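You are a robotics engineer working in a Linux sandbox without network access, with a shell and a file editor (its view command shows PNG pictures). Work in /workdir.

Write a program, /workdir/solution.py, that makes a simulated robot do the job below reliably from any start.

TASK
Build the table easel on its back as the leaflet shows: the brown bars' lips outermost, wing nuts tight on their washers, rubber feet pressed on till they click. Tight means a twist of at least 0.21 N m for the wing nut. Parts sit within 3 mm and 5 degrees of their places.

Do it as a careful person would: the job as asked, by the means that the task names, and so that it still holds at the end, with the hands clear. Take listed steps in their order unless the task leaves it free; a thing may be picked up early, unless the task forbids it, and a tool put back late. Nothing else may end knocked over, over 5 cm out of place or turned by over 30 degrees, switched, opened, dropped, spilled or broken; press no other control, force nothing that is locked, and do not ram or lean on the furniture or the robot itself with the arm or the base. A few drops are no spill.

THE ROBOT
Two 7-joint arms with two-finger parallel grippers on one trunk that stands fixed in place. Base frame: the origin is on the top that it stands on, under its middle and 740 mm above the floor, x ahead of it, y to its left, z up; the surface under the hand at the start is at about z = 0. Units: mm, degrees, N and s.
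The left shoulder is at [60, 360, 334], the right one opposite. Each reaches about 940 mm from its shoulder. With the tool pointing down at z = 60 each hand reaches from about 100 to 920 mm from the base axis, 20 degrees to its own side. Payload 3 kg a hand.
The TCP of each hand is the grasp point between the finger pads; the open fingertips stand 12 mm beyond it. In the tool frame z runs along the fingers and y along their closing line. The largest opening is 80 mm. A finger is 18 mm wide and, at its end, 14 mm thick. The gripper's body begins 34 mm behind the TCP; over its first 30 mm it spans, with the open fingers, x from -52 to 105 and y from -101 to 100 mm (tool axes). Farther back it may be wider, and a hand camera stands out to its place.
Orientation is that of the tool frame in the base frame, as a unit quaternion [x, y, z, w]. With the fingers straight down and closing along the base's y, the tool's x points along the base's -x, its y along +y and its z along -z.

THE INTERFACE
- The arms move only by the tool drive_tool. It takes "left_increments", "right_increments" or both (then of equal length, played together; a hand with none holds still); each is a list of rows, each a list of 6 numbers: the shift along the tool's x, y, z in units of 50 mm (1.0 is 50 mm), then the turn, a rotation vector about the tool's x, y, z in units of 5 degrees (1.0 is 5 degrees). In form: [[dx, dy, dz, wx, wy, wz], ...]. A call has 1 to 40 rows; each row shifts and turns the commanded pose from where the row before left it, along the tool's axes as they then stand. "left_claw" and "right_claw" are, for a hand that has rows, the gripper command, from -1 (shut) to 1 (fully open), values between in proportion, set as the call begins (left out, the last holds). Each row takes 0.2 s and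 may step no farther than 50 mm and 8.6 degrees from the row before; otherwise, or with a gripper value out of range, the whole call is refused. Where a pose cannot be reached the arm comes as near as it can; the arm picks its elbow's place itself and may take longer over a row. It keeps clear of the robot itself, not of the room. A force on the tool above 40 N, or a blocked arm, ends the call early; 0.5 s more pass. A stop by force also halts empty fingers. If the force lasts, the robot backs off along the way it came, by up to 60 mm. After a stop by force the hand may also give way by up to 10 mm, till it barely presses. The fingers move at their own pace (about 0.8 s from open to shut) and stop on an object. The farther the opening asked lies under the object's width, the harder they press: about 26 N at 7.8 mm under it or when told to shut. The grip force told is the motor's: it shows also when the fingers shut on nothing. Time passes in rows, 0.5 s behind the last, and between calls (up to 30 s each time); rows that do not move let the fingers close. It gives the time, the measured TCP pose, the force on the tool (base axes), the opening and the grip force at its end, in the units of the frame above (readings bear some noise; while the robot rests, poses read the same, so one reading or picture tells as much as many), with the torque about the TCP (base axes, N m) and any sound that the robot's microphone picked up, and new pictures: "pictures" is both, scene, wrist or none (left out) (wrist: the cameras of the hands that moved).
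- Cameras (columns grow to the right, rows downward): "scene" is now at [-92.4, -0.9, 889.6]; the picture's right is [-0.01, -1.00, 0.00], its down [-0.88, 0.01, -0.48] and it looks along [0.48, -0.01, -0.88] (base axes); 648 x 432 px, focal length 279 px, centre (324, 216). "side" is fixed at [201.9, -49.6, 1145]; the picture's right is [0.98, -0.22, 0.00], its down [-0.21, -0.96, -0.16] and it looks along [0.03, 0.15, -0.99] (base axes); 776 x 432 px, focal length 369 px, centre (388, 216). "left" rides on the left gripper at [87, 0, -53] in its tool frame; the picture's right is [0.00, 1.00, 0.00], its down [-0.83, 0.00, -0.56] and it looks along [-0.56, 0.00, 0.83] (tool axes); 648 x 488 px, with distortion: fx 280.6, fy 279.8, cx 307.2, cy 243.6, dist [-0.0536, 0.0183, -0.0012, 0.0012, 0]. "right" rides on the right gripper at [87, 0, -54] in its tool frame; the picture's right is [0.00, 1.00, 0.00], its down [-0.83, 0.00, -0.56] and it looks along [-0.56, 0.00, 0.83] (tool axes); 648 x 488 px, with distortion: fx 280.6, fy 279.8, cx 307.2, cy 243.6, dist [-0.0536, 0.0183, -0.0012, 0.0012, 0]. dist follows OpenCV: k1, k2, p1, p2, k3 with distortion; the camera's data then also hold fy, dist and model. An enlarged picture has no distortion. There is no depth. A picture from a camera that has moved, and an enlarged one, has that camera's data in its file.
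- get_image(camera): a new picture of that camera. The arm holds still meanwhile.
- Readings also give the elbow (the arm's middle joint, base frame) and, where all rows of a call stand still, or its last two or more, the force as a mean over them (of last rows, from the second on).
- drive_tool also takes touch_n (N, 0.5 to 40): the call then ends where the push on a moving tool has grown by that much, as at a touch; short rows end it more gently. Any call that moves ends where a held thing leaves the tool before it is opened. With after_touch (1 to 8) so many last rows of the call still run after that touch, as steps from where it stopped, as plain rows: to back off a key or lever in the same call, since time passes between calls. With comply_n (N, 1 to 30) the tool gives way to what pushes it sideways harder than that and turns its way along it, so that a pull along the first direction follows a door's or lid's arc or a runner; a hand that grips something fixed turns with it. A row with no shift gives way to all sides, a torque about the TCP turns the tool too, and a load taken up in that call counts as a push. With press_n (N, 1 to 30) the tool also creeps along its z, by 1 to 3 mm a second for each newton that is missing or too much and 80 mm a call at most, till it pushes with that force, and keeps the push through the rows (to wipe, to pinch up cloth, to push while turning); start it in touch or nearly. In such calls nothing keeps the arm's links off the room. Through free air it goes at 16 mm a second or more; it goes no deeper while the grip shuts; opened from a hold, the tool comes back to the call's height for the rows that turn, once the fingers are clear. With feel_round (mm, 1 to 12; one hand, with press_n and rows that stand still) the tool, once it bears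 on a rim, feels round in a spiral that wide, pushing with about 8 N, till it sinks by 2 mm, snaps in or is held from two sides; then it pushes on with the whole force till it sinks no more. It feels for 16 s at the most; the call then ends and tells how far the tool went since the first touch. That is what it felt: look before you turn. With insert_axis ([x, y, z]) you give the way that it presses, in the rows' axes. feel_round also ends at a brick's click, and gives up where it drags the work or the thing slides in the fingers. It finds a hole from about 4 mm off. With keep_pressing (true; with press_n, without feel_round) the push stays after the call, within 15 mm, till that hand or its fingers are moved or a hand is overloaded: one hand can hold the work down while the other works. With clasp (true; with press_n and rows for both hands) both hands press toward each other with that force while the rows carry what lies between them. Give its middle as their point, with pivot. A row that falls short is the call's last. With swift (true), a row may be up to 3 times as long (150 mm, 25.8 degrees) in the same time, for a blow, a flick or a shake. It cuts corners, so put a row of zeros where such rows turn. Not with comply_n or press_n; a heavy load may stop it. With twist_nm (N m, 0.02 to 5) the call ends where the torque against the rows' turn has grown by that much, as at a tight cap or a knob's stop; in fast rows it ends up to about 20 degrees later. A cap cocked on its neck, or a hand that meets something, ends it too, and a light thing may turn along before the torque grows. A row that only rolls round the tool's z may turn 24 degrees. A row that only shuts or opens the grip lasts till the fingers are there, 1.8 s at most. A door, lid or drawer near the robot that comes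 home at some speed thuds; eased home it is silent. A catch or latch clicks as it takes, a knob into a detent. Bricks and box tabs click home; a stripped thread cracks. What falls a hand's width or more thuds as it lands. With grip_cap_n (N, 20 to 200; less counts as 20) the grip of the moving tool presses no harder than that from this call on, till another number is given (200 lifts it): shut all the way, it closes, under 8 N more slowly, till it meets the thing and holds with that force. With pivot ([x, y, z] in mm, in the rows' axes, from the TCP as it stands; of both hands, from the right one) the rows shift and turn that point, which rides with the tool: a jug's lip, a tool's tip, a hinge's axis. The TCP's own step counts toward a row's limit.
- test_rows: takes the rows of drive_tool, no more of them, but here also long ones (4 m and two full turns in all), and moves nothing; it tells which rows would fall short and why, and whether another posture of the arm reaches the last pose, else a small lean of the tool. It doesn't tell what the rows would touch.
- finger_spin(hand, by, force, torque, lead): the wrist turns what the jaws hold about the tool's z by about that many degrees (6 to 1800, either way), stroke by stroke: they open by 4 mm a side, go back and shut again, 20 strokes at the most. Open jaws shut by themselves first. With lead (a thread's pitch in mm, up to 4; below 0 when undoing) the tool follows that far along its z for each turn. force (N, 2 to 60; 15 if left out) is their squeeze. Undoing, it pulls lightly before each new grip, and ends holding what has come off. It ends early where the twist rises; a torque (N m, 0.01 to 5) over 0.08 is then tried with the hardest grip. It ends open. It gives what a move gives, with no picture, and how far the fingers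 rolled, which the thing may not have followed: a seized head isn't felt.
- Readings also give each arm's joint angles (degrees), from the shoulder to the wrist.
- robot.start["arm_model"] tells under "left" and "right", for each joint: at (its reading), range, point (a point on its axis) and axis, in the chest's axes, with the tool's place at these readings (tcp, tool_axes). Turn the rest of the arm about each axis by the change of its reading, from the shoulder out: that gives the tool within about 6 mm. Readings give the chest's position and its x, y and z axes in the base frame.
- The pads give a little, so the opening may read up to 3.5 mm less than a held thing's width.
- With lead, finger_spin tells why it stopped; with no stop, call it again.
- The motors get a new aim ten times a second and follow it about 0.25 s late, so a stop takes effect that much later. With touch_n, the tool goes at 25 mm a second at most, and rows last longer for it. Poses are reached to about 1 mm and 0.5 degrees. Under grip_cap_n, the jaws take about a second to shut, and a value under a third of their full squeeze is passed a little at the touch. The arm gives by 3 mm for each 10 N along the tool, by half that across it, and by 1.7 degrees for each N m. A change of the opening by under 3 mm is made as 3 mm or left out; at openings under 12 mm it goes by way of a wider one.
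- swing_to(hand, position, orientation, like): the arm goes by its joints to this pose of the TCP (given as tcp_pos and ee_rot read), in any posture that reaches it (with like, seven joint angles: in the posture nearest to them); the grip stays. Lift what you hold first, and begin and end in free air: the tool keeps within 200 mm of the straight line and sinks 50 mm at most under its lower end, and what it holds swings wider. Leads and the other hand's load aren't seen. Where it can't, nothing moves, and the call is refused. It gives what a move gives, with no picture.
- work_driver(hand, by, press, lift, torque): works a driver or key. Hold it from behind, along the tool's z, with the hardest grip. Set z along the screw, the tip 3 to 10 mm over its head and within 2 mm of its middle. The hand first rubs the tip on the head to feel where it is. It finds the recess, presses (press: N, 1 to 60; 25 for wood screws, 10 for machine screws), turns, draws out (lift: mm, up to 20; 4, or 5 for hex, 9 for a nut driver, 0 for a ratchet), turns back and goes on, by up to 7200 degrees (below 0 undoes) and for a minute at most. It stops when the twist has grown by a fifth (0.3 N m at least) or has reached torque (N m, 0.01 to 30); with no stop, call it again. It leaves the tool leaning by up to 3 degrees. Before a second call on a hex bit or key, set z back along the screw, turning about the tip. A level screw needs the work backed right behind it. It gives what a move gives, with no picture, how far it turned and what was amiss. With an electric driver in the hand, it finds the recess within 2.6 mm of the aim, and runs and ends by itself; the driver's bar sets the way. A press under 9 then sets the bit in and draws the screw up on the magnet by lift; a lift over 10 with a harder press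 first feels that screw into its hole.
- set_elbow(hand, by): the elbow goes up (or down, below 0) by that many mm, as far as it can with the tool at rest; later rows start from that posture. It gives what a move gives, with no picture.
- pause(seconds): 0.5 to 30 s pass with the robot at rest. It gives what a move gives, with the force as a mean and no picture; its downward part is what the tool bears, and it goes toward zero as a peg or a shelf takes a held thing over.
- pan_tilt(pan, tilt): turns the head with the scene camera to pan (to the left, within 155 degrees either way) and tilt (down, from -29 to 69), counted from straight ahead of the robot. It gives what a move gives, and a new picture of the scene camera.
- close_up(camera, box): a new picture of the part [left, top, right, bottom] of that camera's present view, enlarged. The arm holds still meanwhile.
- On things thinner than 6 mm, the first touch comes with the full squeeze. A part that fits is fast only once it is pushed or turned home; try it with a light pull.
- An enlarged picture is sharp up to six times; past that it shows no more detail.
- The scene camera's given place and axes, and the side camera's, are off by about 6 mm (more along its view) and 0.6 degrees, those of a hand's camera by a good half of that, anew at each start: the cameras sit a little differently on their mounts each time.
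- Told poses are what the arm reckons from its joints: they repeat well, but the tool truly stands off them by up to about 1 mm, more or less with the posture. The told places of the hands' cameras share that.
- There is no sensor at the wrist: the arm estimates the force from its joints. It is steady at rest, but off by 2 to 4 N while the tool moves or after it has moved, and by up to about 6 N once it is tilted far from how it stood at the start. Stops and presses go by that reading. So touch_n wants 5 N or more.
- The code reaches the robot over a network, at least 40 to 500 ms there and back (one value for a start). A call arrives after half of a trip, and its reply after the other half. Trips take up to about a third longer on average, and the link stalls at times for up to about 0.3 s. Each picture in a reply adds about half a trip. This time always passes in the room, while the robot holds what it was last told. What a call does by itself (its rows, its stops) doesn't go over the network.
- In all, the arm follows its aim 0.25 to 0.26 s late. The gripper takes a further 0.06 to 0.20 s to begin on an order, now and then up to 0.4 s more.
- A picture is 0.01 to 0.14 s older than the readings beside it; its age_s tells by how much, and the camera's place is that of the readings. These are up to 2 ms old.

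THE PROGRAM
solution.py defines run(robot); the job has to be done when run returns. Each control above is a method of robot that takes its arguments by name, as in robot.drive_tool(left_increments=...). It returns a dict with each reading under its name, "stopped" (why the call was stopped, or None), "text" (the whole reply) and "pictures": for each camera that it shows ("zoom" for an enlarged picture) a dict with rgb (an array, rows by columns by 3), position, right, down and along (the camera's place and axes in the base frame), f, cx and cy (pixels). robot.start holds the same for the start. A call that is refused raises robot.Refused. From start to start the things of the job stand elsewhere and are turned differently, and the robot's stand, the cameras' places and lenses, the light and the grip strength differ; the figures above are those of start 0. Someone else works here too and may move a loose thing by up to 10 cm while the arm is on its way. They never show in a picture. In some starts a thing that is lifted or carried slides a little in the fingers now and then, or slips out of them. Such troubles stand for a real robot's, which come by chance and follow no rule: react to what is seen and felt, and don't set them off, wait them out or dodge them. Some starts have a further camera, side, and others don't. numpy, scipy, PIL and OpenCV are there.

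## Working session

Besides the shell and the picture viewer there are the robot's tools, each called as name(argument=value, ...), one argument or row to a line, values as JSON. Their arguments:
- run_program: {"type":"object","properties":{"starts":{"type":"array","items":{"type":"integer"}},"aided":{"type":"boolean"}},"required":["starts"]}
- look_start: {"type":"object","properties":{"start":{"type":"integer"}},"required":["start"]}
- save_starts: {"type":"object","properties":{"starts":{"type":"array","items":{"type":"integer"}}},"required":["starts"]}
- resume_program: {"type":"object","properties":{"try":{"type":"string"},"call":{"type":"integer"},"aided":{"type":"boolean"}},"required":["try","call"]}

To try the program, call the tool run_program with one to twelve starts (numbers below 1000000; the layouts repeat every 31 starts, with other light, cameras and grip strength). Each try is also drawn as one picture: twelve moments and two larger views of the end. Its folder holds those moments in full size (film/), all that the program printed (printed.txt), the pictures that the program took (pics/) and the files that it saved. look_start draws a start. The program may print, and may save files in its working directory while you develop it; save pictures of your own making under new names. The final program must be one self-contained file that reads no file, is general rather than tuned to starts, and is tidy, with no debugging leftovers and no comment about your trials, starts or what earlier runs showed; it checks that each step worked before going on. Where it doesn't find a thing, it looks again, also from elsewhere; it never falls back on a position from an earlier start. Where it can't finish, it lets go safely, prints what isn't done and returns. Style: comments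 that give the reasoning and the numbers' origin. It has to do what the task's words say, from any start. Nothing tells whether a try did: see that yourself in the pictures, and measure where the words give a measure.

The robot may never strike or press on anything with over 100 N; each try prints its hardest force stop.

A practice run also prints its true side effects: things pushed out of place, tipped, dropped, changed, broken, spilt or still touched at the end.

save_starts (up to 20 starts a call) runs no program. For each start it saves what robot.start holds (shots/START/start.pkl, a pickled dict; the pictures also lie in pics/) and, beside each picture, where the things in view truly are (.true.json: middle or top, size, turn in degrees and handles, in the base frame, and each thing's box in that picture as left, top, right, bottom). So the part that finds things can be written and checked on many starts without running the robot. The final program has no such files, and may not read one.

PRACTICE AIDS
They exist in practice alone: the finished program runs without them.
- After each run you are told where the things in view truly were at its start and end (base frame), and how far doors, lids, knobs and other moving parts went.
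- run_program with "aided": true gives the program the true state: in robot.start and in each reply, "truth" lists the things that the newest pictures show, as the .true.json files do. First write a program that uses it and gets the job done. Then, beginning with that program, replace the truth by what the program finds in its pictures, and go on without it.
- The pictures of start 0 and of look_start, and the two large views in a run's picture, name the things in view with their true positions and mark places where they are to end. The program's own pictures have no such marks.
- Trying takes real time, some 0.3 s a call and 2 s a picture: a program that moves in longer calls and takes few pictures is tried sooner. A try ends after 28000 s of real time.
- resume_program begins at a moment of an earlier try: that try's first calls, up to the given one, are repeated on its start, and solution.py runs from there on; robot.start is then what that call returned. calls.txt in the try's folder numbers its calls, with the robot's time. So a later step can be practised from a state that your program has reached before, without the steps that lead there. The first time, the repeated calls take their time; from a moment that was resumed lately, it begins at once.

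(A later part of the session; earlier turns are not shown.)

```bash
cd /workdir && cat src/a_base.py src/b_arm.py src/c_shapes.py
```

```text
import itertools
from collections import namedtuple
from contextlib import suppress
from functools import lru_cache

import cv2
import numpy as np
from scipy import ndimage
from scipy.optimize import least_squares
from scipy.spatial import ConvexHull
from scipy.spatial.transform import Rotation

HANDS = ("left", "right")
OTHER = {"left": "right", "right": "left"}


class Trouble(Exception):
    """A step did not work. point, if given, is where things may no longer lie as they did."""

    def __init__(self, reason, point=None):
        super().__init__(reason)
        self.point = point


class Stuck(Trouble):
    """An arm did not get to where it was sent."""


# ---------------------------------------------------------------- poses
# A pose is a 4 x 4 matrix; lengths are in mm and angles in degrees.

def shift(x=0.0, y=0.0, z=0.0):
    T = np.eye(4)
    T[:3, 3] = x, y, z
    return T


def turn(axis, angle):
    i, j = {"x": (1, 2), "y": (2, 0), "z": (0, 1)}[axis]
    c, s = np.cos(np.radians(angle)), np.sin(np.radians(angle))
    T = np.eye(4)
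    T[i, i], T[i, j], T[j, i], T[j, j] = c, -s, s, c
    return T


def twist(v):
    """The pose for a shift v[:3] and a rotation vector v[3:]."""
    T = shift(*v[:3])
    T[:3, :3] = Rotation.from_rotvec(v[3:], degrees=True).as_matrix()
    return T


def untwist(T):
    return np.r_[T[:3, 3], Rotation.from_matrix(T[:3, :3]).as_rotvec(degrees=True)]


def inv(T):
    out = np.eye(4)
    out[:3, :3] = T[:3, :3].T
    out[:3, 3] = -T[:3, :3].T @ T[:3, 3]
    return out


def carry(T, points):
    return np.asarray(points, float) @ T[:3, :3].T + T[:3, 3]


def flat(x, y, z=0.0, yaw=0.0):
    return shift(x, y, z) @ turn("z", yaw)


def heading(v):
    return np.degrees(np.arctan2(v[1], v[0]))


def wrap(angle):
    return (angle + 180) % 360 - 180


def norm(v):
    return np.linalg.norm(v, axis=-1)


def down(point, yaw, tilt=0.0):
    """Tool pose with the fingers down and the camera's side toward yaw; tilt raises that side."""
    return flat(*point, yaw) @ turn("x", 180) @ turn("y", tilt)


def raised(T, by):
    return shift(z=by) @ T


def at_least(T, z):
    return raised(T, max(0, z - T[2, 3]))


def lean(T):
    """How far T's z axis is from upright."""
    return np.degrees(np.arccos(np.clip(T[2, 2], -1, 1)))


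def roll_of(T):
    """How far T is turned from upright about its own x."""
    return np.degrees(np.arctan2(T[2, 1], T[2, 2]))


def between(A, B, step, angle):
    """Poses on the straight way from A to B, B included, no farther apart than step and angle."""
    way, spin = B[:3, 3] - A[:3, 3], untwist(inv(A) @ B)[3:]
    count = max(1, int(np.ceil(max(norm(way) / step, norm(spin) / angle) - 1e-6)))
    shares = np.arange(1, count + 1)[:, None] / count
    poses = np.tile(A, (count, 1, 1))
    poses[:, :3, :3] = A[:3, :3] @ Rotation.from_rotvec(shares * spin, degrees=True).as_matrix()
    poses[:, :3, 3] += shares * way
    return list(poses)


# ---------------------------------------------------------------- the arms
# Link lengths and joint ranges are those of robot.start["arm_model"], put in Denavit-Hartenberg
# form (a, d, alpha). A joint reading r stands for the angle SIGN * r + ZERO.

SHOULDER = {"left": np.array([60.0, 360, 334]), "right": np.array([60.0, -360, 334])}
SIGN = {"left": np.array([-1, 1, -1, -1, -1, -1, -1]), "right": np.array([1, 1, 1, -1, 1, -1, 1])}
ZERO = {"left": np.array([0, 0, 0, 0, 0, 180, -45]), "right": np.array([0, 0, 0, 0, 0, 180, 45])}
LINKS = np.array([turn("x", alpha) @ shift(a, 0, d) for a, d, alpha in [
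    (0, 0, 0), (0, 0, -90), (0, 316, 90), (82.5, 0, 90), (-82.5, 384, -90), (0, 0, 90), (88, 0, 90)]])
TOOL = {"left": flat(0, 0, 207, -135), "right": flat(0, 0, 207, 135)}
RANGE = np.array([[-164, 164], [-99, 99], [-164, 164], [-174, -6], [-164, 164], [1, 213], [-164, 164]])

# Balls (x, y, z, radius) that fill the seven links and the hand, each in its own frame.
BALLS = [
    [(0, -70, 0, 58), (0, -30, 0, 60), (0, 0, -70, 60), (0, 0, -120, 60), (0, 0, -170, 60)],
    [(0, 0, 30, 60), (0, 0, 70, 58), (0, -70, 0, 58), (0, -120, 0, 58), (0, -170, 0, 58)],
    [(0, 0, -60, 55), (0, 0, -100, 60), (80, 55, 0, 55), (80, 20, 0, 55)],
    [(0, 0, 20, 55), (0, 0, 55, 55), (-80, 95, 0, 58), (-80, 60, 0, 55)],
    [(0, 0, -260, 56), (0, 0, -220, 55), (0, 50, -180, 42), (0, 80, -130, 30), (0, 88, -80, 30), (0, 35, 0, 50), (0, 78, 0, 50)],
    [(0, 0, 5, 50), (86, 35, 0, 47), (86, -10, 0, 47)],
    [(0, 0, 70, 46), (35, 35, 82, 30), (55, 55, 84, 25)],
    [(0, y, z, 24) for y in (-80, -48, -16, 16, 48, 80) for z in (-54, -86)]
    + [(88, 0, -63, 21), (55, 0, -80, 14), (-40, 0, -62, 23)],
]
BALL_LINK = np.array([i for i, link in enumerate(BALLS) for _ in link])
BALL_AT = np.array([ball for link in BALLS for ball in link], float)
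# What never moves: the two arms' plinths, and the camera's post between them with its clamp.
# To the touch, and to test_rows, a plinth is a drum that is wider than it looks.
DRUM_RADIUS, DRUM_TOP = 100, 160
PLINTHS = np.array([(60 + x, side + y, z, r) for side in (360, -360) for x, y, z, r in [
    (0, 0, 35, 74), (-60, 45, 20, 60), (-60, -45, 20, 60), (-70, 0, 65, 62)]], float)
POST = np.array([(0, 0, 25, 48), (0, 0, 70, 42), (40, 0, 110, 30), (-5, 0, 115, 36), (-70, 0, 120, 38)]
                + [(-10 - 0.25 * rise, 0, 150 + rise, 26) for rise in range(0, 760, 38)], float)


def link_frames(hand, q):
    """Frames of the seven links and of the tool for the postures q: (n, 8, 4, 4)."""
    q = np.radians(np.atleast_2d(q))
    joints = np.zeros(q.shape + (4, 4))
    joints[..., 0, 0] = joints[..., 1, 1] = np.cos(q)
    joints[..., 1, 0] = np.sin(q)
    joints[..., 0, 1] = -joints[..., 1, 0]
    joints[..., 2, 2] = joints[..., 3, 3] = 1
    steps, frames = LINKS @ joints, np.empty((len(q), 8, 4, 4))
    T = shift(*SHOULDER[hand])
    for i in range(7):
        T = frames[:, i] = T @ steps[:, i]
    frames[:, 7] = T @ TOOL[hand]
    return frames


def solve_arm(hand, T):
    """All postures that reach T, in closed form for every third degree of the last joint.

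    The last joint fixes the wrist centre, whose distance from the shoulder gives the elbow's bend;
    the forearm lies square to the sixth axis (two ways), and the shoulder follows (two ways).
    """
    def dot(a, b):
        return (a * b).sum(-1, keepdims=True)

    x7, y7, z7, centre = (T @ inv(TOOL[hand]))[:3].T
    q7 = np.radians(np.repeat(np.arange(-162, 163, 3.0), 4))[:, None]
    wrist_way = np.resize([1, 1, -1, -1], len(q7))[:, None]
    shoulder_way = np.resize([1, -1], len(q7))[:, None]
    x6, z6 = np.cos(q7) * x7 - np.sin(q7) * y7, np.sin(q7) * x7 + np.cos(q7) * y7
    reach = centre - 88 * x6 - SHOULDER[hand]
    upper, fore, offset = 316, 384, 82.5
    a, b = upper * fore - offset ** 2, offset * (upper + fore)
    with np.errstate(invalid="ignore", divide="ignore"):
        spare = dot(reach, reach) - upper ** 2 - fore ** 2 - 2 * offset ** 2
        q4 = -np.arccos(spare / 2 / np.hypot(a, b)) - np.arctan2(b, a)
        s, c = np.sin(q4), np.cos(q4)
        across, along = upper * s + offset * c - offset, upper * c - offset * s + fore
        u, v = dot(x6, reach), -dot(z7, reach)
        q6 = np.arctan2(u, v) + wrist_way * np.arccos(along / np.hypot(u, v))
        z5, x5 = np.sin(q6) * x6 - np.cos(q6) * z7, np.cos(q6) * x6 + np.sin(q6) * z7
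        x4 = (reach - along * z5) / across
        q5 = np.arctan2(dot(x4, z6), dot(x4, x5))
        z3, x3 = s * x4 + c * z5, c * x4 - s * z5
        q2 = shoulder_way * np.arccos(z3[:, 2:])
        q1 = np.arctan2(shoulder_way * z3[:, 1:2], shoulder_way * z3[:, :1])
        x2 = np.c_[np.cos(q2) * np.cos(q1), np.cos(q2) * np.sin(q1), -np.sin(q2)]
        q3 = np.arctan2(dot(x3, np.c_[-np.sin(q1), np.cos(q1), 0 * q1]), dot(x3, x2))
        q = np.degrees(np.c_[q1, q2, q3, q4, q5, q6, q7])
        q[:, 5] = (q[:, 5] + 70) % 360 - 70
    return q[((q >= RANGE[:, 0]) & (q <= RANGE[:, 1])).all(1)]


def glide(hand, q, poses):
    """The postures that rows through these poses lead to: the arm moves its joints the least it can."""
    path = [np.array(q, float)]
    frames = link_frames(hand, q)[0]
    for T in [T for A, B in zip([frames[7]] + list(poses), poses) for T in between(A, B, 25, 8)]:
        for _ in range(6):
            axes, arms = frames[:7, :3, 2], frames[7, :3, 3] - frames[:7, :3, 3]
            J = np.r_[np.cross(axes, arms).T / 200, axes.T]     # 200 mm weigh as much as a radian
            R = T[:3, :3] @ frames[7, :3, :3].T
            miss = np.r_[(T[:3, 3] - frames[7, :3, 3]) / 200, (R - R.T)[[2, 0, 1], [1, 2, 0]] / 2]
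            step = np.degrees(J.T @ np.linalg.solve(J @ J.T + 1e-3 * np.eye(6), miss))
            path.append(path[-1] + step / max(1, abs(step).max() / 10))
            frames = link_frames(hand, path[-1])[0]
            if abs(step).max() < 10 and norm(J @ np.radians(step) - miss) < 0.005:
                break
        else:
            path.append(RANGE[:, 1] + 1.0)      # by a singular posture the joints would race; that counts as out of range
        if ((path[-1] < RANGE[:, 0]) | (path[-1] > RANGE[:, 1])).any():
            break


def awkwardness(q):
    """0 for a plain elbow-up posture; grows with twisted links, a long reach and near the joints' ends."""
    room = np.minimum(q - RANGE[:, 0], RANGE[:, 1] - q)
    wanted = np.array([20, 12, 20, 11, 20, 15, 15])
    return (6 * (np.maximum(0, 1 - room / wanted) ** 2).sum(-1) + (np.maximum(0, q[..., 3] + 95) / 25) ** 2
            + (q[..., 2] / 50) ** 2 + (q[..., 4] / 70) ** 2 + (q[..., 0] / 130) ** 2)


def shakiness(q):
    """A further cost for fine work near singular postures, where the joints race and the tool strays by some mm."""
    frames = link_frames("left", q)
    axes = frames[:, :7, :3, 2]
    J = np.concatenate([np.cross(axes, frames[:, 7:, :3, 3] - frames[:, :7, :3, 3]) / 200, axes], -1)
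    return (np.maximum(0, 0.16 - np.linalg.svd(J, compute_uv=False)[:, -1]) / 0.025) ** 2


def arm_balls(frames):
    """The centres (n, m, 3) of an arm's balls."""
    F = frames[:, BALL_LINK]
    return (F[..., :3, :3] @ BALL_AT[:, :3, None])[..., 0] + F[..., :3, 3]


def off_drums(points):
    beside = np.hypot(points[..., 0] - 60, abs(points[..., 1]) - 360) - DRUM_RADIUS
    return np.where(points[..., 2] > DRUM_TOP, np.hypot(np.maximum(beside, 0), points[..., 2] - DRUM_TOP), beside)


def arms_apart(hand, path, beside):
    """Least distance between an arm in any of these postures and the other in the posture beside."""
    return gap(arm_balls(link_frames(hand, path)), BALL_AT[:, 3], arm_balls(link_frames(OTHER[hand], beside)), BALL_AT[:, 3]).min()


def gap(a, ra, b, rb):
    """Least distance between two sets of balls, for each posture."""
    squares = (a * a).sum(-1)[..., None] + (b * b).sum(-1)[..., None, :] - 2 * a @ np.swapaxes(b, -1, -2)
    return (np.sqrt(np.maximum(squares, 0)) - ra[:, None] - rb).min((-2, -1))


# ---------------------------------------------------------------- the parts
# Sizes are those of the kit, measured in the hand cameras' pictures. Every part has z up and its
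# origin on its underside, midway between its holes.

class Shape:
    """A part as convex solids, with points along the edges that a camera can find.

    solids: (corners, ink), with no ink for mere bulk; rings: (pose, radius, ink within), rims that
    face along the pose's z.
    """

    def __init__(self, solids, rings=()):
        self.solids = [np.array(corners, float) for corners, _ in solids]
        self.inks = [ink for _, ink in solids]
        self.colour = self.inks[0]
        self.corners = np.vstack(self.solids)
        self.middle = (self.corners.min(0) + self.corners.max(0)) / 2
        self.radius = norm(self.corners - self.middle).max()
        self.slender = np.ptp(self.corners[:, 0]) > 4 * np.ptp(self.corners[:, 1])
        self.faces, rows = [], []
        for index, corners in enumerate(self.solids):
            hull = ConvexHull(corners)
            self.faces.append(np.unique(hull.equations.round(5), axis=0))
            normal = hull.equations[:, :3]
            for i, j in [(i, j) for i, near in enumerate(hull.neighbors) for j in near if i < j]:
                if self.inks[index] and normal[i] @ normal[j] < 0.9999:
                    a, b = corners[np.intersect1d(hull.simplices[i], hull.simplices[j])]
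                    count = int(min(norm(b - a) / 2, 5) + norm(b - a) / 12 + 0.6)
                    lower, upper = sorted((normal[i], normal[j]), key=lambda face: face[2])
                    rows += [(a + (b - a) * (k + 0.5) / count, (b - a) / norm(b - a), upper, lower,
                              index, self.inks[index]) for k in range(count)]
        for (T, radius, ink), angle in itertools.product(rings, range(0, 360, 15)):
            out, along, up = (T @ turn("z", angle))[:3, :3].T
            rows.append((T[:3, 3] + radius * out, along, up, -out, -1, ink))
        self.point, self.along, self.face_a, self.face_b, self.solid, self.ink = map(np.array, zip(*rows))
        self.brim = (self.face_a[:, 2] > 0.99) & (abs(self.face_b[:, 2]) < 0.01) & (self.ink == "wood")
        self.cloud = np.vstack([self.point, self.corners])

    def at(self, T):
        return [carry(T, solid) for solid in self.solids]

    def resting(self, T=np.eye(4)):
        """The pose in which the part, turned by T, rests on z = 0 with its middle over the origin."""
        return shift(*-carry(T, self.middle)[:2], -carry(T, self.corners)[:, 2].min()) @ T


def block(x0, x1, y0, y1, z0, z1):
    return list(itertools.product((x0, x1), (y0, y1), (z0, z1)))


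def lathe(profile, T=np.eye(4), sides=24):
    """Corners of a round solid about T's z axis; profile lists (radius, height)."""
    angles = np.arange(sides) * 2 * np.pi / sides
    return carry(T, [(r * np.cos(a), r * np.sin(a), z) for r, z in profile for a in angles])


FRAME_TOP, PLY = 14.0, 12.0                 # thickness of the frame, and of the sticks and bars
STUD_TOP, DOWEL_TOP = 50.0, 22.0
BAR_TOP = FRAME_TOP + 2 * PLY
DOWELS = np.array([(-87.5, 0), (87.5, 0)])  # the frame's x runs from the long cross bar to the short one
STUDS = np.array([(-87.5, 75), (-87.5, -75), (87.5, 37), (87.5, -37)])
LEG_SPAN = norm(STUDS[2] - STUDS[0])
PEG_ROOT, PEG_TIP = -LEG_SPAN / 2 - 55, -LEG_SPAN / 2 - 69
WASHER_THICK, NUT_BOSS, FOOT_LONG = 1.6, 8.0, 20.0
BOARD_TOP, PERCH_TOP = 9.0, 17.0
PERCHES = np.array([(x, -48, PERCH_TOP) for x in (-78, -26, 26, 78)])       # where the washers lie on the board
STUD_PROFILE = [(3, 39), (3, STUD_TOP - 1.3), (2, STUD_TOP)]


def drilled(solids, span):
    return Shape(solids, [(shift(side * span / 2, 0, PLY), 3.55, "hole") for side in (1, -1)])


def lipped(half, span, lip_half, lip_top):
    """A brown bar; its pale lip stands along the edge at +y."""
    return drilled([(block(-half, half, -12, 12, 0, PLY), "wood"),
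                    (block(-lip_half, lip_half, 4, 12, PLY, lip_top), "pale")], span)


def wing(side):
    outline = [(5, 1.6), (11, 4), (16.1, 10.3), (15.2, 16), (13.6, 17.7), (9.2, 17.7), (4.7, 8)]
    return [(side * x, y, z) for x, z in outline for y in (-1.5, 1.5)]


SHAPES = {
    "frame": Shape(
        [(block(-99.5, -75.5, -90, 90, 0, FRAME_TOP), "wood"), (block(75.5, 99.5, -52, 52, 0, FRAME_TOP), "wood"),
         (block(-75.5, 75.5, -11, 11, 0, FRAME_TOP), "wood")]
        + [(lathe([(3, FRAME_TOP), (3, DOWEL_TOP)], shift(*d), 12), "hole") for d in DOWELS]
        + [(lathe(STUD_PROFILE, shift(*s), 12), "steel") for s in STUDS]),
    "mast": drilled([(block(-102.5, 162.5, -10, 10, 0, PLY) + block(177.5, 177.5, -5, 5, 0, PLY)[:4], "wood")], 175),
    "leg": drilled([(block(PEG_ROOT, LEG_SPAN / 2 + 18, -9, 9, 0, PLY), "wood"),
                    (lathe([(5, PEG_TIP), (5, PEG_ROOT)], shift(z=PLY / 2) @ turn("y", 90), 16), "wood")], LEG_SPAN),
    "ledge": lipped(92, 150, 45, 32),
    "bar": lipped(54, 74, 12, 24),
    # A washer's flank mirrors what it lies on, so only its top face shows.
    "washer": Shape([(lathe([(9, WASHER_THICK - 0.05), (9, WASHER_THICK)]), "grey"), (lathe([(4, 0), (4, 1)], sides=4), None)],
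                    [(shift(z=WASHER_THICK), 3.3, "rim")]),
    "nut": Shape([(lathe([(6.9, 0), (5.6, NUT_BOSS)]), "brass"), (wing(1), "brass"), (wing(-1), "brass")],
                 [(shift(z=NUT_BOSS), 3.15, "rim")]),
    "foot": Shape([(lathe([(8, 0), (9, FOOT_LONG - 2), (7.7, FOOT_LONG)]), "black")]),     # its mouth is at z = 0
    "board": Shape([(block(-100, 100, -70, 70, 0, BOARD_TOP), "board")]
                   + [(block(x - 5, x + 5, y - 13, y + 13, BOARD_TOP, z), None) for x, y, z in PERCHES]),
    "stud": Shape([(lathe(STUD_PROFILE, sides=16), "steel")], [(shift(z=STUD_TOP), 2, "rim")]),
}
STICKS = ("mast", "leg", "ledge", "bar")
WOOD = ("frame",) + STICKS
KIT = {"frame": 1, "board": 1, "mast": 1, "leg": 2, "ledge": 1, "bar": 1, "washer": 4, "nut": 4, "foot": 2}
# The ways in which a loose part can lie, the plain one first.
RESTS = {**dict.fromkeys(("frame", "board", "washer"), [np.eye(4)]),
         **dict.fromkeys(("mast", "leg"), [np.eye(4), turn("x", 90)]),
         "ledge": [turn("x", roll) for roll in (0, -90, 90, 129)], "bar": [turn("x", roll) for roll in (0, -90, 90, 143)],
         "nut": [np.eye(4), turn("x", 114), turn("y", 47)],
         "foot": [np.eye(4), turn("y", 87), turn("y", 180)]}
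TENT = np.array(block(0, 193, -210, 210, 0, 0)[::2] + [(130, y, 265) for y in (-210, 210)])    # a leaflet, stood up


def hand_solids(opening):
    """The pads, the fingers' shanks and the hand's body in the tool frame, a little oversize."""
    solids = [block(-20, 20, -102, 102, -100, -33)]
    for side in (1, -1):
        inner = opening / 2 - 0.4
        pad = block(-9.6, 9.6, inner, inner + 15, -7.5, 12.5)
        shank = block(-9.6, 9.6, inner + 6, inner + 15.5, -7, -6) + block(-11.5, 11.5, inner + 10, inner + 27, -36, -22)
        solids += [np.array(pad) * (1, side, 1), np.array(shank) * (1, side, 1)]
    return [np.array(solid, float) for solid in solids]
```

```bash
cd /workdir && cat src/e_space.py src/f_move.py
```

```text
# ---------------------------------------------------------------- free space

MAP_CORNER, MAP_SIZE = np.array([-150, -1100]), np.array([1000, 2200])     # the table, in cells of 1 mm
MOST_AWKWARD = 5.5
# path lists the postures on the way through the poses; slack is how far they cut into the arms' usual distances;
# mate, where both arms work together, lists the other arm's postures.
Plan = namedtuple("Plan", "hand poses path cost slack mate", defaults=[0, None])


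def skin(x0, x1, y0, y1, z0, z1, step):
    """Points all over a box."""
    ticks = [np.linspace(a, b, int(np.ceil((b - a) / step)) + 1) for a, b in ((x0, x1), (y0, y1), (z0, z1))]
    points = np.stack(np.meshgrid(*ticks), -1).reshape(-1, 3)
    return points[((points == (x0, y0, z0)) | (points == (x1, y1, z1))).any(1)]


@lru_cache(None)
def hand_points(opening):
    """Points on the fingers, the hand's body, the box behind it and the camera, in the tool frame."""
    points = [skin(-20, 20, -102, 102, -90, -33, 11), skin(-53, -20, -26, 26, -80, -44, 12),
              skin(66, 91, -23, 23, -80, -48, 12), skin(91, 105, -23, 23, -85, -66, 12)]
    for side in (1, -1):
        inner = opening / 2
        finger = [skin(-9, 9, inner, inner + 14, -6, 12, 4.7), skin(-10, 10, inner + 8, inner + 20, -21, -13, 8),
                  skin(-11, 11, inner + 10, inner + 27, -33, -22, 8)]
        points += [part * (1, side, 1) for part in finger]
    return np.vstack(points)


def outward(T):
    """The level direction from the nearer plinth toward T."""
    way = (T[:3, 3] - SHOULDER["left" if T[1, 3] > 0 else "right"]) * (1, 1, 0)
    return way / norm(way)


def parked(hand):
    """Where an idle hand waits: high, and out on its own side."""
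    side = 1 if hand == "left" else -1
    return down((330, 590 * side, 400), 180 + 40 * side, 20)


@lru_cache(None)
def parked_posture(hand):
    q = solve_arm(hand, parked(hand))
    return q[awkwardness(q).argmin()]


class Space:
    """The room as the arms must respect it: a map of heights for what is low, faces for what is tall.

    Under a map of heights a hand that is clear somewhere is clear all the way up from there, so
    hands come and go straight up and down.
    """

    def __init__(self, heights=None, tall=()):
        self.heights = np.zeros(MAP_SIZE, np.uint8) if heights is None else heights
        self.tall = list(tall)

    def plus(self, solids, margin=1):
        heights = self.heights.copy()
        for corners in solids:
            cells = corners[:, :2] - MAP_CORNER
            low = np.clip(cells.min(0) - margin - 2, 0, MAP_SIZE - 1).astype(int)
            high = np.clip(cells.max(0) + margin + 3, low + 1, MAP_SIZE).astype(int)
            top = np.uint8(np.clip(np.ceil(corners[:, 2].max() - 0.01), 0, 255))
            window = heights[low[0]:high[0], low[1]:high[1]]
            np.maximum(window, stencil(window.shape, [cells - low], margin) * top, out=window)
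        return Space(heights, self.tall)

    def height(self, points):
        cells = np.clip((points[..., :2] - MAP_CORNER + 0.5).astype(int), 0, MAP_SIZE - 1)
        return self.heights[cells[..., 0], cells[..., 1]]

    def off_tall(self, points):
        """How far, at least, each point is from all tall things. The drums' places are sure, so they need 6 mm less room."""
        apart = off_drums(points) + 6
        for faces in self.tall:
            apart = np.minimum(apart, (points @ faces[:, :3].T + faces[:, 3]).max(-1))
        return apart

    def headroom(self, poses, points, margin=10):
        """For each pose, how high these points of it stand over what is under them; -1000 by a tall thing."""
        poses = np.reshape(poses, (-1, 4, 4))
        placed = points @ poses[:, :3, :3].transpose(0, 2, 1) + poses[:, None, :3, 3]
        room = (placed[..., 2] - self.height(placed)).min(1)
        return np.where(self.off_tall(placed).min(1) > margin, room, -1e3)

    def admits(self, hand, q, beside=None, slack=0):
        """Which postures keep the arm off itself, the other arm (in the posture beside) and the room.

        The gaps are those from which on the robot's own guard lets an arm pass; a little nearer it still may.
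        """
        q = np.atleast_2d(q)
        balls, radii = arm_balls(link_frames(hand, q)), BALL_AT[:, 3]
        other = arm_balls(link_frames(OTHER[hand], parked_posture(OTHER[hand]) if beside is None else beside))
        root, moving, outer, links = BALL_LINK < 2, BALL_LINK > 1, BALL_LINK > 3, (BALL_LINK > 1) & (BALL_LINK < 7)
        return (((q >= RANGE[:, 0]) & (q <= RANGE[:, 1])).all(1)
                & (gap(balls[:, outer], radii[outer], balls[:, root], radii[root]) > 24 - slack)
                & ((off_drums(balls[:, moving]) - radii[moving]).min(1) > 10 - slack)
                & (gap(balls[:, moving], radii[moving], POST[:, :3], POST[:, 3]) > 12 - slack)
                & (gap(balls[:, moving], radii[moving], other, radii) > 44 - slack)
                & ((self.off_tall(balls[:, links]) - radii[links]).min(1) > 12 - min(slack, 4))
                & ((balls[:, links, 2] - radii[links] - self.height(balls[:, links])).min(1) > 15 - min(slack, 4)))

    def postures(self, hand, T, beside=None, slack=0):
        """Up to five admitted postures that reach T, plainest first and no two alike."""
        q = solve_arm(hand, T)
        q = q[awkwardness(q) < MOST_AWKWARD]
        cost = awkwardness(q) + shakiness(q)
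        q = q[cost.argsort()][:(cost < MOST_AWKWARD).sum()]
        unlike = []
        while len(q) and len(unlike) < 14:
            unlike.append(q[0])
            q = q[abs(q - q[0]).max(1) > 11]
        return np.array(unlike)[self.admits(hand, unlike, beside, slack)][:5] if unlike else q

    def takes(self, tool, opening):
        """Whether there is room for a hand."""
        return self.headroom(tool, hand_points(round(opening)))[0] > -0.1

    def plan(self, hand, poses, key=-1, beside=None, slack=0):
        """A plan for rows through these poses, with the posture chosen at poses[key]; or None."""
        key %= len(poses)
        best = None
        for start in self.postures(hand, poses[key], beside, slack):
            if best and best.cost < awkwardness(start) + shakiness(start)[0] + 0.7:
                break
            path = np.vstack([glide(hand, start, poses[:key][::-1])[::-1], glide(hand, start, poses[key + 1:])])
            cost = (awkwardness(path) + shakiness(path)).max()
            if cost < (best.cost if best else MOST_AWKWARD) and self.admits(hand, path, beside, slack).all():
                best = Plan(hand, list(poses), path, cost, slack)
        return best


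# ---------------------------------------------------------------- moving and looking

CRUISE = 12         # headroom for a hand and its load on the way
LOW = 76            # at this height they clear every loose part, wherever it may have been moved to
CHANCE = np.random.default_rng(0)


def joint_line(a, b, step):
    """Postures on the straight way from a to b, b included, no farther apart than step."""
    return np.linspace(a, b, int(abs(b - a).max() / step) + 2)[1:]


def rows_through(aims):
    """The rows, in drive_tool's units, that lead from each of these poses to the next."""
    return (np.array([untwist(inv(A) @ B) for A, B in zip(aims, aims[1:])]) / (50, 50, 50, 5, 5, 5)).round(7).tolist()


class Router:
    """Finds ways for a hand and its load, while the other arm stands still in the posture beside."""

    def __init__(self, space, hand, opening, load, beside):
        self.space, self.hand, self.load, self.beside = space, hand, load, beside
        self.cloud = np.zeros((0, 3)) if load is None else carry(load.T, load.shape.cloud[::1 + len(load.shape.cloud) // 200])
        self.points = np.vstack([hand_points(5 * int(np.ceil(opening / 5))), self.cloud])
        self.robot = np.vstack([POST, np.c_[arm_balls(link_frames(OTHER[hand], beside))[0], BALL_AT[:, 3]]])

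    def admits(self, path, slack=0):
        return self.space.admits(self.hand, path, self.beside, 4 + slack).all()

    def clear(self, path, headroom=CRUISE):
        """Whether the arm, its hand and its load are clear in all these postures."""
        if not self.admits(path):
            return False
        poses = link_frames(self.hand, path)[:, 7]
        if self.load is not None:
            placed = np.array([carry(T, self.cloud[::2]) for T in poses])
            apart = np.minimum(gap(placed, np.zeros(placed.shape[1]), self.robot[:, :3], self.robot[:, 3]), self.space.off_tall(placed).min(1))
            if apart.min() < min(14, apart[0] - 2, apart[-1] - 2):      # it may well have lain nearer than that
                return False
            if self.load.kind == "frame" and max(lean(T @ self.load.T) for T in poses) > 20:     # parts lie loose on it
                return False
        return self.space.headroom(poses, self.points, 3).min() > headroom

    def can_follow(self, q, plan):
        path = glide(self.hand, q, plan.poses[1:])
        return (self.admits(path, plan.slack - 4) and (awkwardness(path) + shakiness(path)).max() < plan.cost + 1
                and (plan.mate is None or arms_apart(OTHER[self.hand], plan.mate, path[-1]) > 50))

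    @staticmethod
    def ways(start, goal, count):
        """Poses between start and goal: straight, then by detours drawn at random; the hand turns either way round."""
        least = wrap(heading(goal[:, 1]) - heading(start[:, 1]))
        tilt = untwist(inv(start) @ turn("z", -least) @ goal) * (0, 0, 0, 1, 1, 1)
        for index in range(count):
            spin = least - 360 * np.sign(least) * (index % 2 and abs(least) > 30)
            via, shares = (start + goal)[:3, 3] / 2, [0.5]
            if index > 1:
                via = CHANCE.uniform(220, 380), CHANCE.normal(via[1], 60 + abs(goal - start)[1, 3] / 4), via[2]
                shares = np.linspace(*np.sort(CHANCE.uniform(-0.4, 1.4, 2)).clip(0, 1), 3)
            yield [flat(*via, share * spin) @ shift(*-start[:3, 3]) @ start @ twist(share * tilt) for share in shares]

    def by_rows(self, q, start, plan, levels):
        """The ways up, across at one of these levels and down to the plan's first pose, for rows from the posture q."""
        goal = plan.poses[0]
        for level in levels:
            up = glide(self.hand, q, [at_least(start, level)])
            for way in self.ways(start, goal, 4 if self.load is None else 24) if self.admits(up, 6) else ():
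                across = [at_least(T, level) for T in (*way, goal)]
                over = glide(self.hand, up[-1], across)
                if awkwardness(over).max() < max(plan.cost, awkwardness(q)) + 3 and self.clear(over):
                    last = glide(self.hand, over[-1], [goal])
                    if self.admits(last, plan.slack) and self.can_follow(last[-1], plan):
                        yield [at_least(start, level), *across, goal]

    def aloft(self, q, T):
        """Poses from T out into free air, where swings begin and end, and the posture there.

        The robot's own planner wants more room from its body than rows need.
        """
        for slack, out, level in itertools.product((-28, 0), (0, 50, 100), (LOW + 24, LOW)):
            poses = [at_least(T, LOW), shift(*out * outward(T)) @ at_least(T, level)]
            path = glide(self.hand, q, poses)
            if self.admits(path, 6) and self.admits(path[-1], slack) and self.clear(path[-1:], CRUISE - 4):
                return poses, path[-1]
        return [T], q

    def by_joints(self, start, goal, direct, ceiling):
        """Postures that lead from start to goal with the tool under ceiling, up to two of them drawn at random; or None."""
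        def link(a, b):
            path = joint_line(a, b, 3)
            heights = link_frames(self.hand, path)[:, 7, 2, 3]
            return LOW - 10 < heights.min() and heights.max() < ceiling and (len(path) < 3 or self.clear(path[1:-1], CRUISE - 4))

        ceiling = max(ceiling, link_frames(self.hand, [start, goal])[:, 7, 2, 3].max() + 30)
        if direct and link(start, goal):
            return [goal]
        from_start, to_goal = [], []
        for spread in np.linspace(10, 45, 400):
            via = start + CHANCE.random() * (goal - start) + CHANCE.normal(0, spread, 7)
            T = link_frames(self.hand, via)[0, 7]
            via = glide(self.hand, via, [raised(T, np.clip(T[2, 3], LOW + 24, ceiling - 50) - T[2, 3])])[-1]
            if awkwardness(via) > 12 or not self.clear(via[None]):
                continue
            leaves, arrives = link(start, via), link(via, goal)
            if leaves and arrives:
                return [via, goal]
            for first, second in [(via, end) for end in to_goal[-6:] if leaves] + [(end, via) for end in from_start[-6:] if arrives]:
                if link(first, second):
                    return [first, second, goal]
            if leaves:
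                from_start.append(via)
            if arrives:
                to_goal.append(via)
        return None


class Link:
    """The robot, with its newest readings."""

    def __init__(self, robot):
        self.robot, self.reading, self.still = robot, robot.start, True
        self.arms = {hand: Arm(self, hand) for hand in HANDS}

    def call(self, control, **arguments):
        try:
            self.reading = getattr(self.robot, control)(**arguments)
        except self.robot.Refused as refusal:
            raise Trouble(f"the robot refused {control}") from refusal
        self.still = control == "pause"
        return self.reading

    def settle(self):
        """An arm creeps on by about 1 mm after its move's reply; wait that out before measuring."""
        if not self.still:
            self.call("pause", seconds=0.6)


class Arm:
    """One arm. Rows go on from the pose last commanded, so that pose is kept here as aim."""

    def __init__(self, link, hand):
        self.link, self.hand = link, hand
        self.aim = self.pose
        self.load = None            # the Part that it carries, with its pose in the tool frame
        self.anchored = False       # whether it holds the easel for the other hand
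        self.lens = link.reading["pictures"][hand]
        self.mount = MOUNT          # where its camera sits
        self.mat = None             # the mat's colour in that camera

    @property
    def other(self):
        return self.link.arms[OTHER[self.hand]]

    def read(self, name):
        return np.array(self.link.reading[f"{self.hand}_{name}"], float)

    @property
    def pose(self):
        T = shift(*self.read("tcp_pos"))
        T[:3, :3] = Rotation.from_quat(self.read("ee_rot")).as_matrix()
        return T

    @property
    def q(self):
        return SIGN[self.hand] * self.read("joint angles") + ZERO[self.hand]

    @property
    def opening(self):
        return float(self.read("opening"))

    def go(self, *poses, step=35, angle=8, opening=None, wait=0, rest=0, **options):
        """Rows through these poses, between wait and rest rows that stand still. Gives why they ended early, if they did."""
        aims = [self.aim] * (1 + wait)
        for T in poses:
            if abs(T - aims[-1]).max() > 1e-4:
                aims += between(aims[-1], T, step, angle)
        aims += aims[-1:] * rest
        if opening is not None:
            options[f"{self.hand}_claw"] = opening / 40 - 1
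        for first in range(0, len(aims) - 1, 40):
            part = aims[first:first + 41]
            options[f"{self.hand}_increments"] = rows_through(part)
            reply = self.link.call("drive_tool", **options)
            self.aim, self.link.still = part[-1], rest > 1
            if self.judge(reply, part[-1][:3, 3] - part[0][:3, 3], "touch_n" in options):
                return reply["stopped"]
        return None

    def passes(self, *poses):
        """Whether the robot's own guard and its joints' ends would let rows through these poses pass."""
        aims = [self.aim]
        for T in poses:
            aims += between(aims[-1], T, 150, 45)
        with suppress(self.link.robot.Refused):     # only a very long way is refused, and it will tell by itself
            return "fall short" not in self.link.robot.test_rows(**{f"{self.hand}_increments": rows_through(aims)})["text"]
        return True

    def judge(self, reply, way=None, feeling=False):
        """Keep aim true after a call, and raise Trouble if it ended in a way that wasn't asked for."""
        why = reply["stopped"] or ""
        short = not why and "out of reach" in reply["text"] and norm(untwist(inv(self.aim) @ self.pose)) > 4
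        if "on the row's line" in why and norm(way) > 0.1:
            way = way / norm(way)
            self.aim = shift(*way * (way @ (self.pose - self.aim)[:3, 3])) @ self.aim
        elif why or short:
            self.aim = self.pose
        if self.load is not None and ("left the tool" in why or self.opening < 1):
            self.load = None
            raise Trouble("a part slipped out of the fingers", self.pose[:3, 3])
        if short or "blocked" in why or ("passed its limit" in why and not feeling):
            raise Stuck(f"the {self.hand} arm fell short or met something")
        return bool(why)

    def resync(self):
        """In free air the tool keeps within 0.8 mm and 0.4 degrees of its aim; any more is an error of aim."""
        miss = untwist(inv(self.aim) @ self.pose)
        if norm(miss[:3]) > 1.2 or norm(miss[3:]) > 0.6:
            self.aim = self.pose

    def grip(self, opening):
        self.go(rest=1, opening=opening)

    def rise(self, by, **options):
        self.go(raised(self.aim, by), **options)

    def sink(self, T, force=6, step=4):
        """Go to T gently; tells whether a touch ended the move."""
        return self.go(T, step=step, touch_n=force) is not None

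    def centre(self, T, way=(0, 0, 1)):
        """Go to T and work off the 0.7 mm by which the joints' friction leaves the tool beside a line along way."""
        self.go(T, step=12, rest=2)
        for _ in range(2):
            miss = np.cross(way, np.cross((T - self.pose)[:3, 3], way))
            if norm(miss) < 0.35:
                break
            self.go(shift(*0.6 * miss) @ self.aim, rest=2)

    def feel_in(self, way, force=8):
        """Let the robot feel for a hole that the load has just missed, pressing along this way."""
        self.go(rest=3, feel_round=5, press_n=force, insert_axis=(self.aim[:3, :3].T @ way).tolist())
        self.aim = self.pose

    def let_go(self, room=14):
        self.load, self.anchored = None, False
        self.grip(min(self.opening + room, 80))

    def measure_load(self, view, give, reaches, slides=()):
        """How the load truly sits in the fingers, and the support for that; slides are the slips to reckon with."""
        view.hide(None)
        expected = view.tool @ self.load.T  #DBG

        def fitted(slip):
            T = view.tool @ twist(slip) @ self.load.T
            return fit(view, self.load.shape, T, np.array(give, float), reaches, T[:3, :3])

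        best = fitted(np.zeros(6))
        if best[1] < 0.7 and slides:
            # Among many tries one fits a little better by chance, so a slide has to fit clearly better.
            slid = max(map(fitted, slides), key=lambda find: find[1])
            best = slid if slid[1] > best[1] + 0.2 else best
        note("in hand", self.load.kind, untwist(inv(expected) @ best[0]), "%.2f" % best[1])  #DBG
        tag(view, "in hand", kind=self.load.kind, T0=expected, T1=best[0], score=best[1], count=len(self.load.shape.solids))  #DBG
        return inv(view.tool) @ best[0], best[1]

    def swing(self, q):
        """Go to a posture by the joints, in stages so short that the robot has no cause to leave the straight way."""
        for stage in joint_line(self.q, q, 40):
            T = link_frames(self.hand, stage)[0, 7]
            try:
                reply = self.link.call(
                    "swing_to", hand=self.hand, position=T[:3, 3].tolist(),
                    orientation=Rotation.from_matrix(T[:3, :3]).as_quat().tolist(),
                    like=((stage - ZERO[self.hand]) * SIGN[self.hand]).tolist())
            except Trouble:
                return False
            self.aim = T
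            self.judge(reply)
        return True

    def router(self, space):
        return Router(space, self.hand, self.opening, self.load, self.other.q)

    def travel(self, space, plan):
        """Bring the tool to the plan's first pose, in a posture from which the rest of it can follow."""
        if not self.other.anchored:
            self.other.make_way(space, plan)
        remedies = [self.ease, self.park] if self.other.anchored else [self.other.park, self.ease, self.park]
        while not self.try_travel(space, plan):
            if not remedies:
                raise Stuck(f"the {self.hand} arm found no way")
            remedies.pop(0)(space)

    def ease(self, space):
        """Get out of a cramped or stretched posture, by the one of some random steps that does so best."""
        router, steps = self.router(space), []
        headroom = min(CRUISE, space.headroom(self.aim, router.points, -9)[0] - 1)
        for step in CHANCE.normal(0, 50, (30, 3)):
            T = at_least(shift(*step) @ self.aim, max(self.aim[2, 3], LOW))
            path = glide(self.hand, self.q, [T])
            if router.clear(path[-1:]) and space.headroom(between(self.aim, T, 8, 8), router.points, 0).min() > headroom:
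                steps.append((awkwardness(path[-1]) + 2 * (not router.admits(path[-1], -28)), len(steps), T))
        T = next((T for *_, T in sorted(steps)[:8] if self.passes(T)), None)
        if T is not None:
            with suppress(Stuck):       # as far as it gets will do
                self.go(T, step=15)

    def try_travel(self, space, plan):
        """What a hand carries may slip, so a load goes as low as it can."""
        low, high = (LOW, 105, 160), (240, 330, 400)
        with suppress(Stuck):
            return any(self.by_rows(space, plan, levels) or self.by_joints(space, plan, ceiling)
                       for levels, ceiling in ([(low + high, 1000)] if self.load is None else [(low, 200), (high, 1000)]))
        return False

    def by_rows(self, space, plan, levels):
        router = self.router(space)
        for poses in itertools.islice(router.by_rows(self.q, self.aim, plan, levels), 3):
            if self.passes(*poses):
                self.go(*poses)
                self.resync()
                # Rows leave the elbow to the robot; where it matters, a swing then puts it just where it is wanted.
                return plan.mate is None or router.can_follow(self.q, plan)
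        return False

    def by_joints(self, space, plan, ceiling):
        router = self.router(space)
        out, (back, goal) = router.aloft(self.q, self.aim)[0], router.aloft(plan.path[0], plan.poses[0])
        if self.passes(*out):
            self.go(*out)
        for direct in (True, False, False):     # the robot's own planner turns down about one way in fifty
            postures = router.by_joints(self.q, goal, direct, ceiling)
            if postures is None:
                break
            if all(self.swing(q) for q in postures):
                self.go(back[0], plan.poses[0])
                return True
        return False

    def park(self, space):
        """Tells whether the arm got to where it waits."""
        plan = Plan(self.hand, [parked(self.hand)], parked_posture(self.hand)[None], 0.5)
        if norm((self.aim - plan.poses[0])[:3, 3]) < 5 or self.try_travel(space, plan):
            return True
        self.ease(space)
        return self.try_travel(space, plan)

    def make_way(self, space, plan):
        """Park, unless this arm is well away from the other's plan."""
        theirs = np.vstack([np.linspace(self.other.q, plan.path[0], 6), plan.path])
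        if arms_apart(plan.hand, theirs, self.q) < 170:
            self.park(space)

    def look(self, point=None, radius=None):
        """A picture of the ball of that radius round point, enlarged up to six times; or the whole view."""
        self.link.settle()
        size = np.array(self.lens["rgb"].shape[1::-1])
        half, centre = size[0] / 2, size / 2
        if point is not None:
            x, y, z = carry(inv(self.pose @ self.mount), point)
            z = max(z, 20)
            slope = np.array([x, y]) / z
            # A ball looks larger off the lens's axis, and the lens draws it in by 4 % at 45 degrees.
            half = np.clip(self.lens["f"] * radius / z * np.hypot(1, norm(slope)) * 4 / 3, size[0] / 12, half)
            centre = (self.lens["cx"], self.lens["cy"]) + self.lens["f"] * slope * (1 - 0.04 * min(slope @ slope, 1.5))
        half = half * size / size[0]
        centre = np.clip(centre, half, size - half)
        reply = self.link.robot.close_up(camera=self.hand, box=[int(v) for v in np.r_[centre - half, centre + half].round()])
        return View(reply["pictures"]["zoom"], self.read("tcp_pos"), self.opening, self.mount, self.mat, self.load)

    def calibrate(self):
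        """Find how the camera sits, from the pads open and nearly shut. Tells whether they were seen well."""
        views = []
        for opening in (80, 24):
            self.go(rest=4, opening=opening)
            views.append(self.look(carry(self.pose, (0, 0, 3)), 45))
        mount, share = seat_camera(views)
        note("calibrate", self.hand, untwist(inv(MOUNT) @ mount), share)  #DBG
        if share > 0.7:
            self.mount = mount
        return share > 0.7
```

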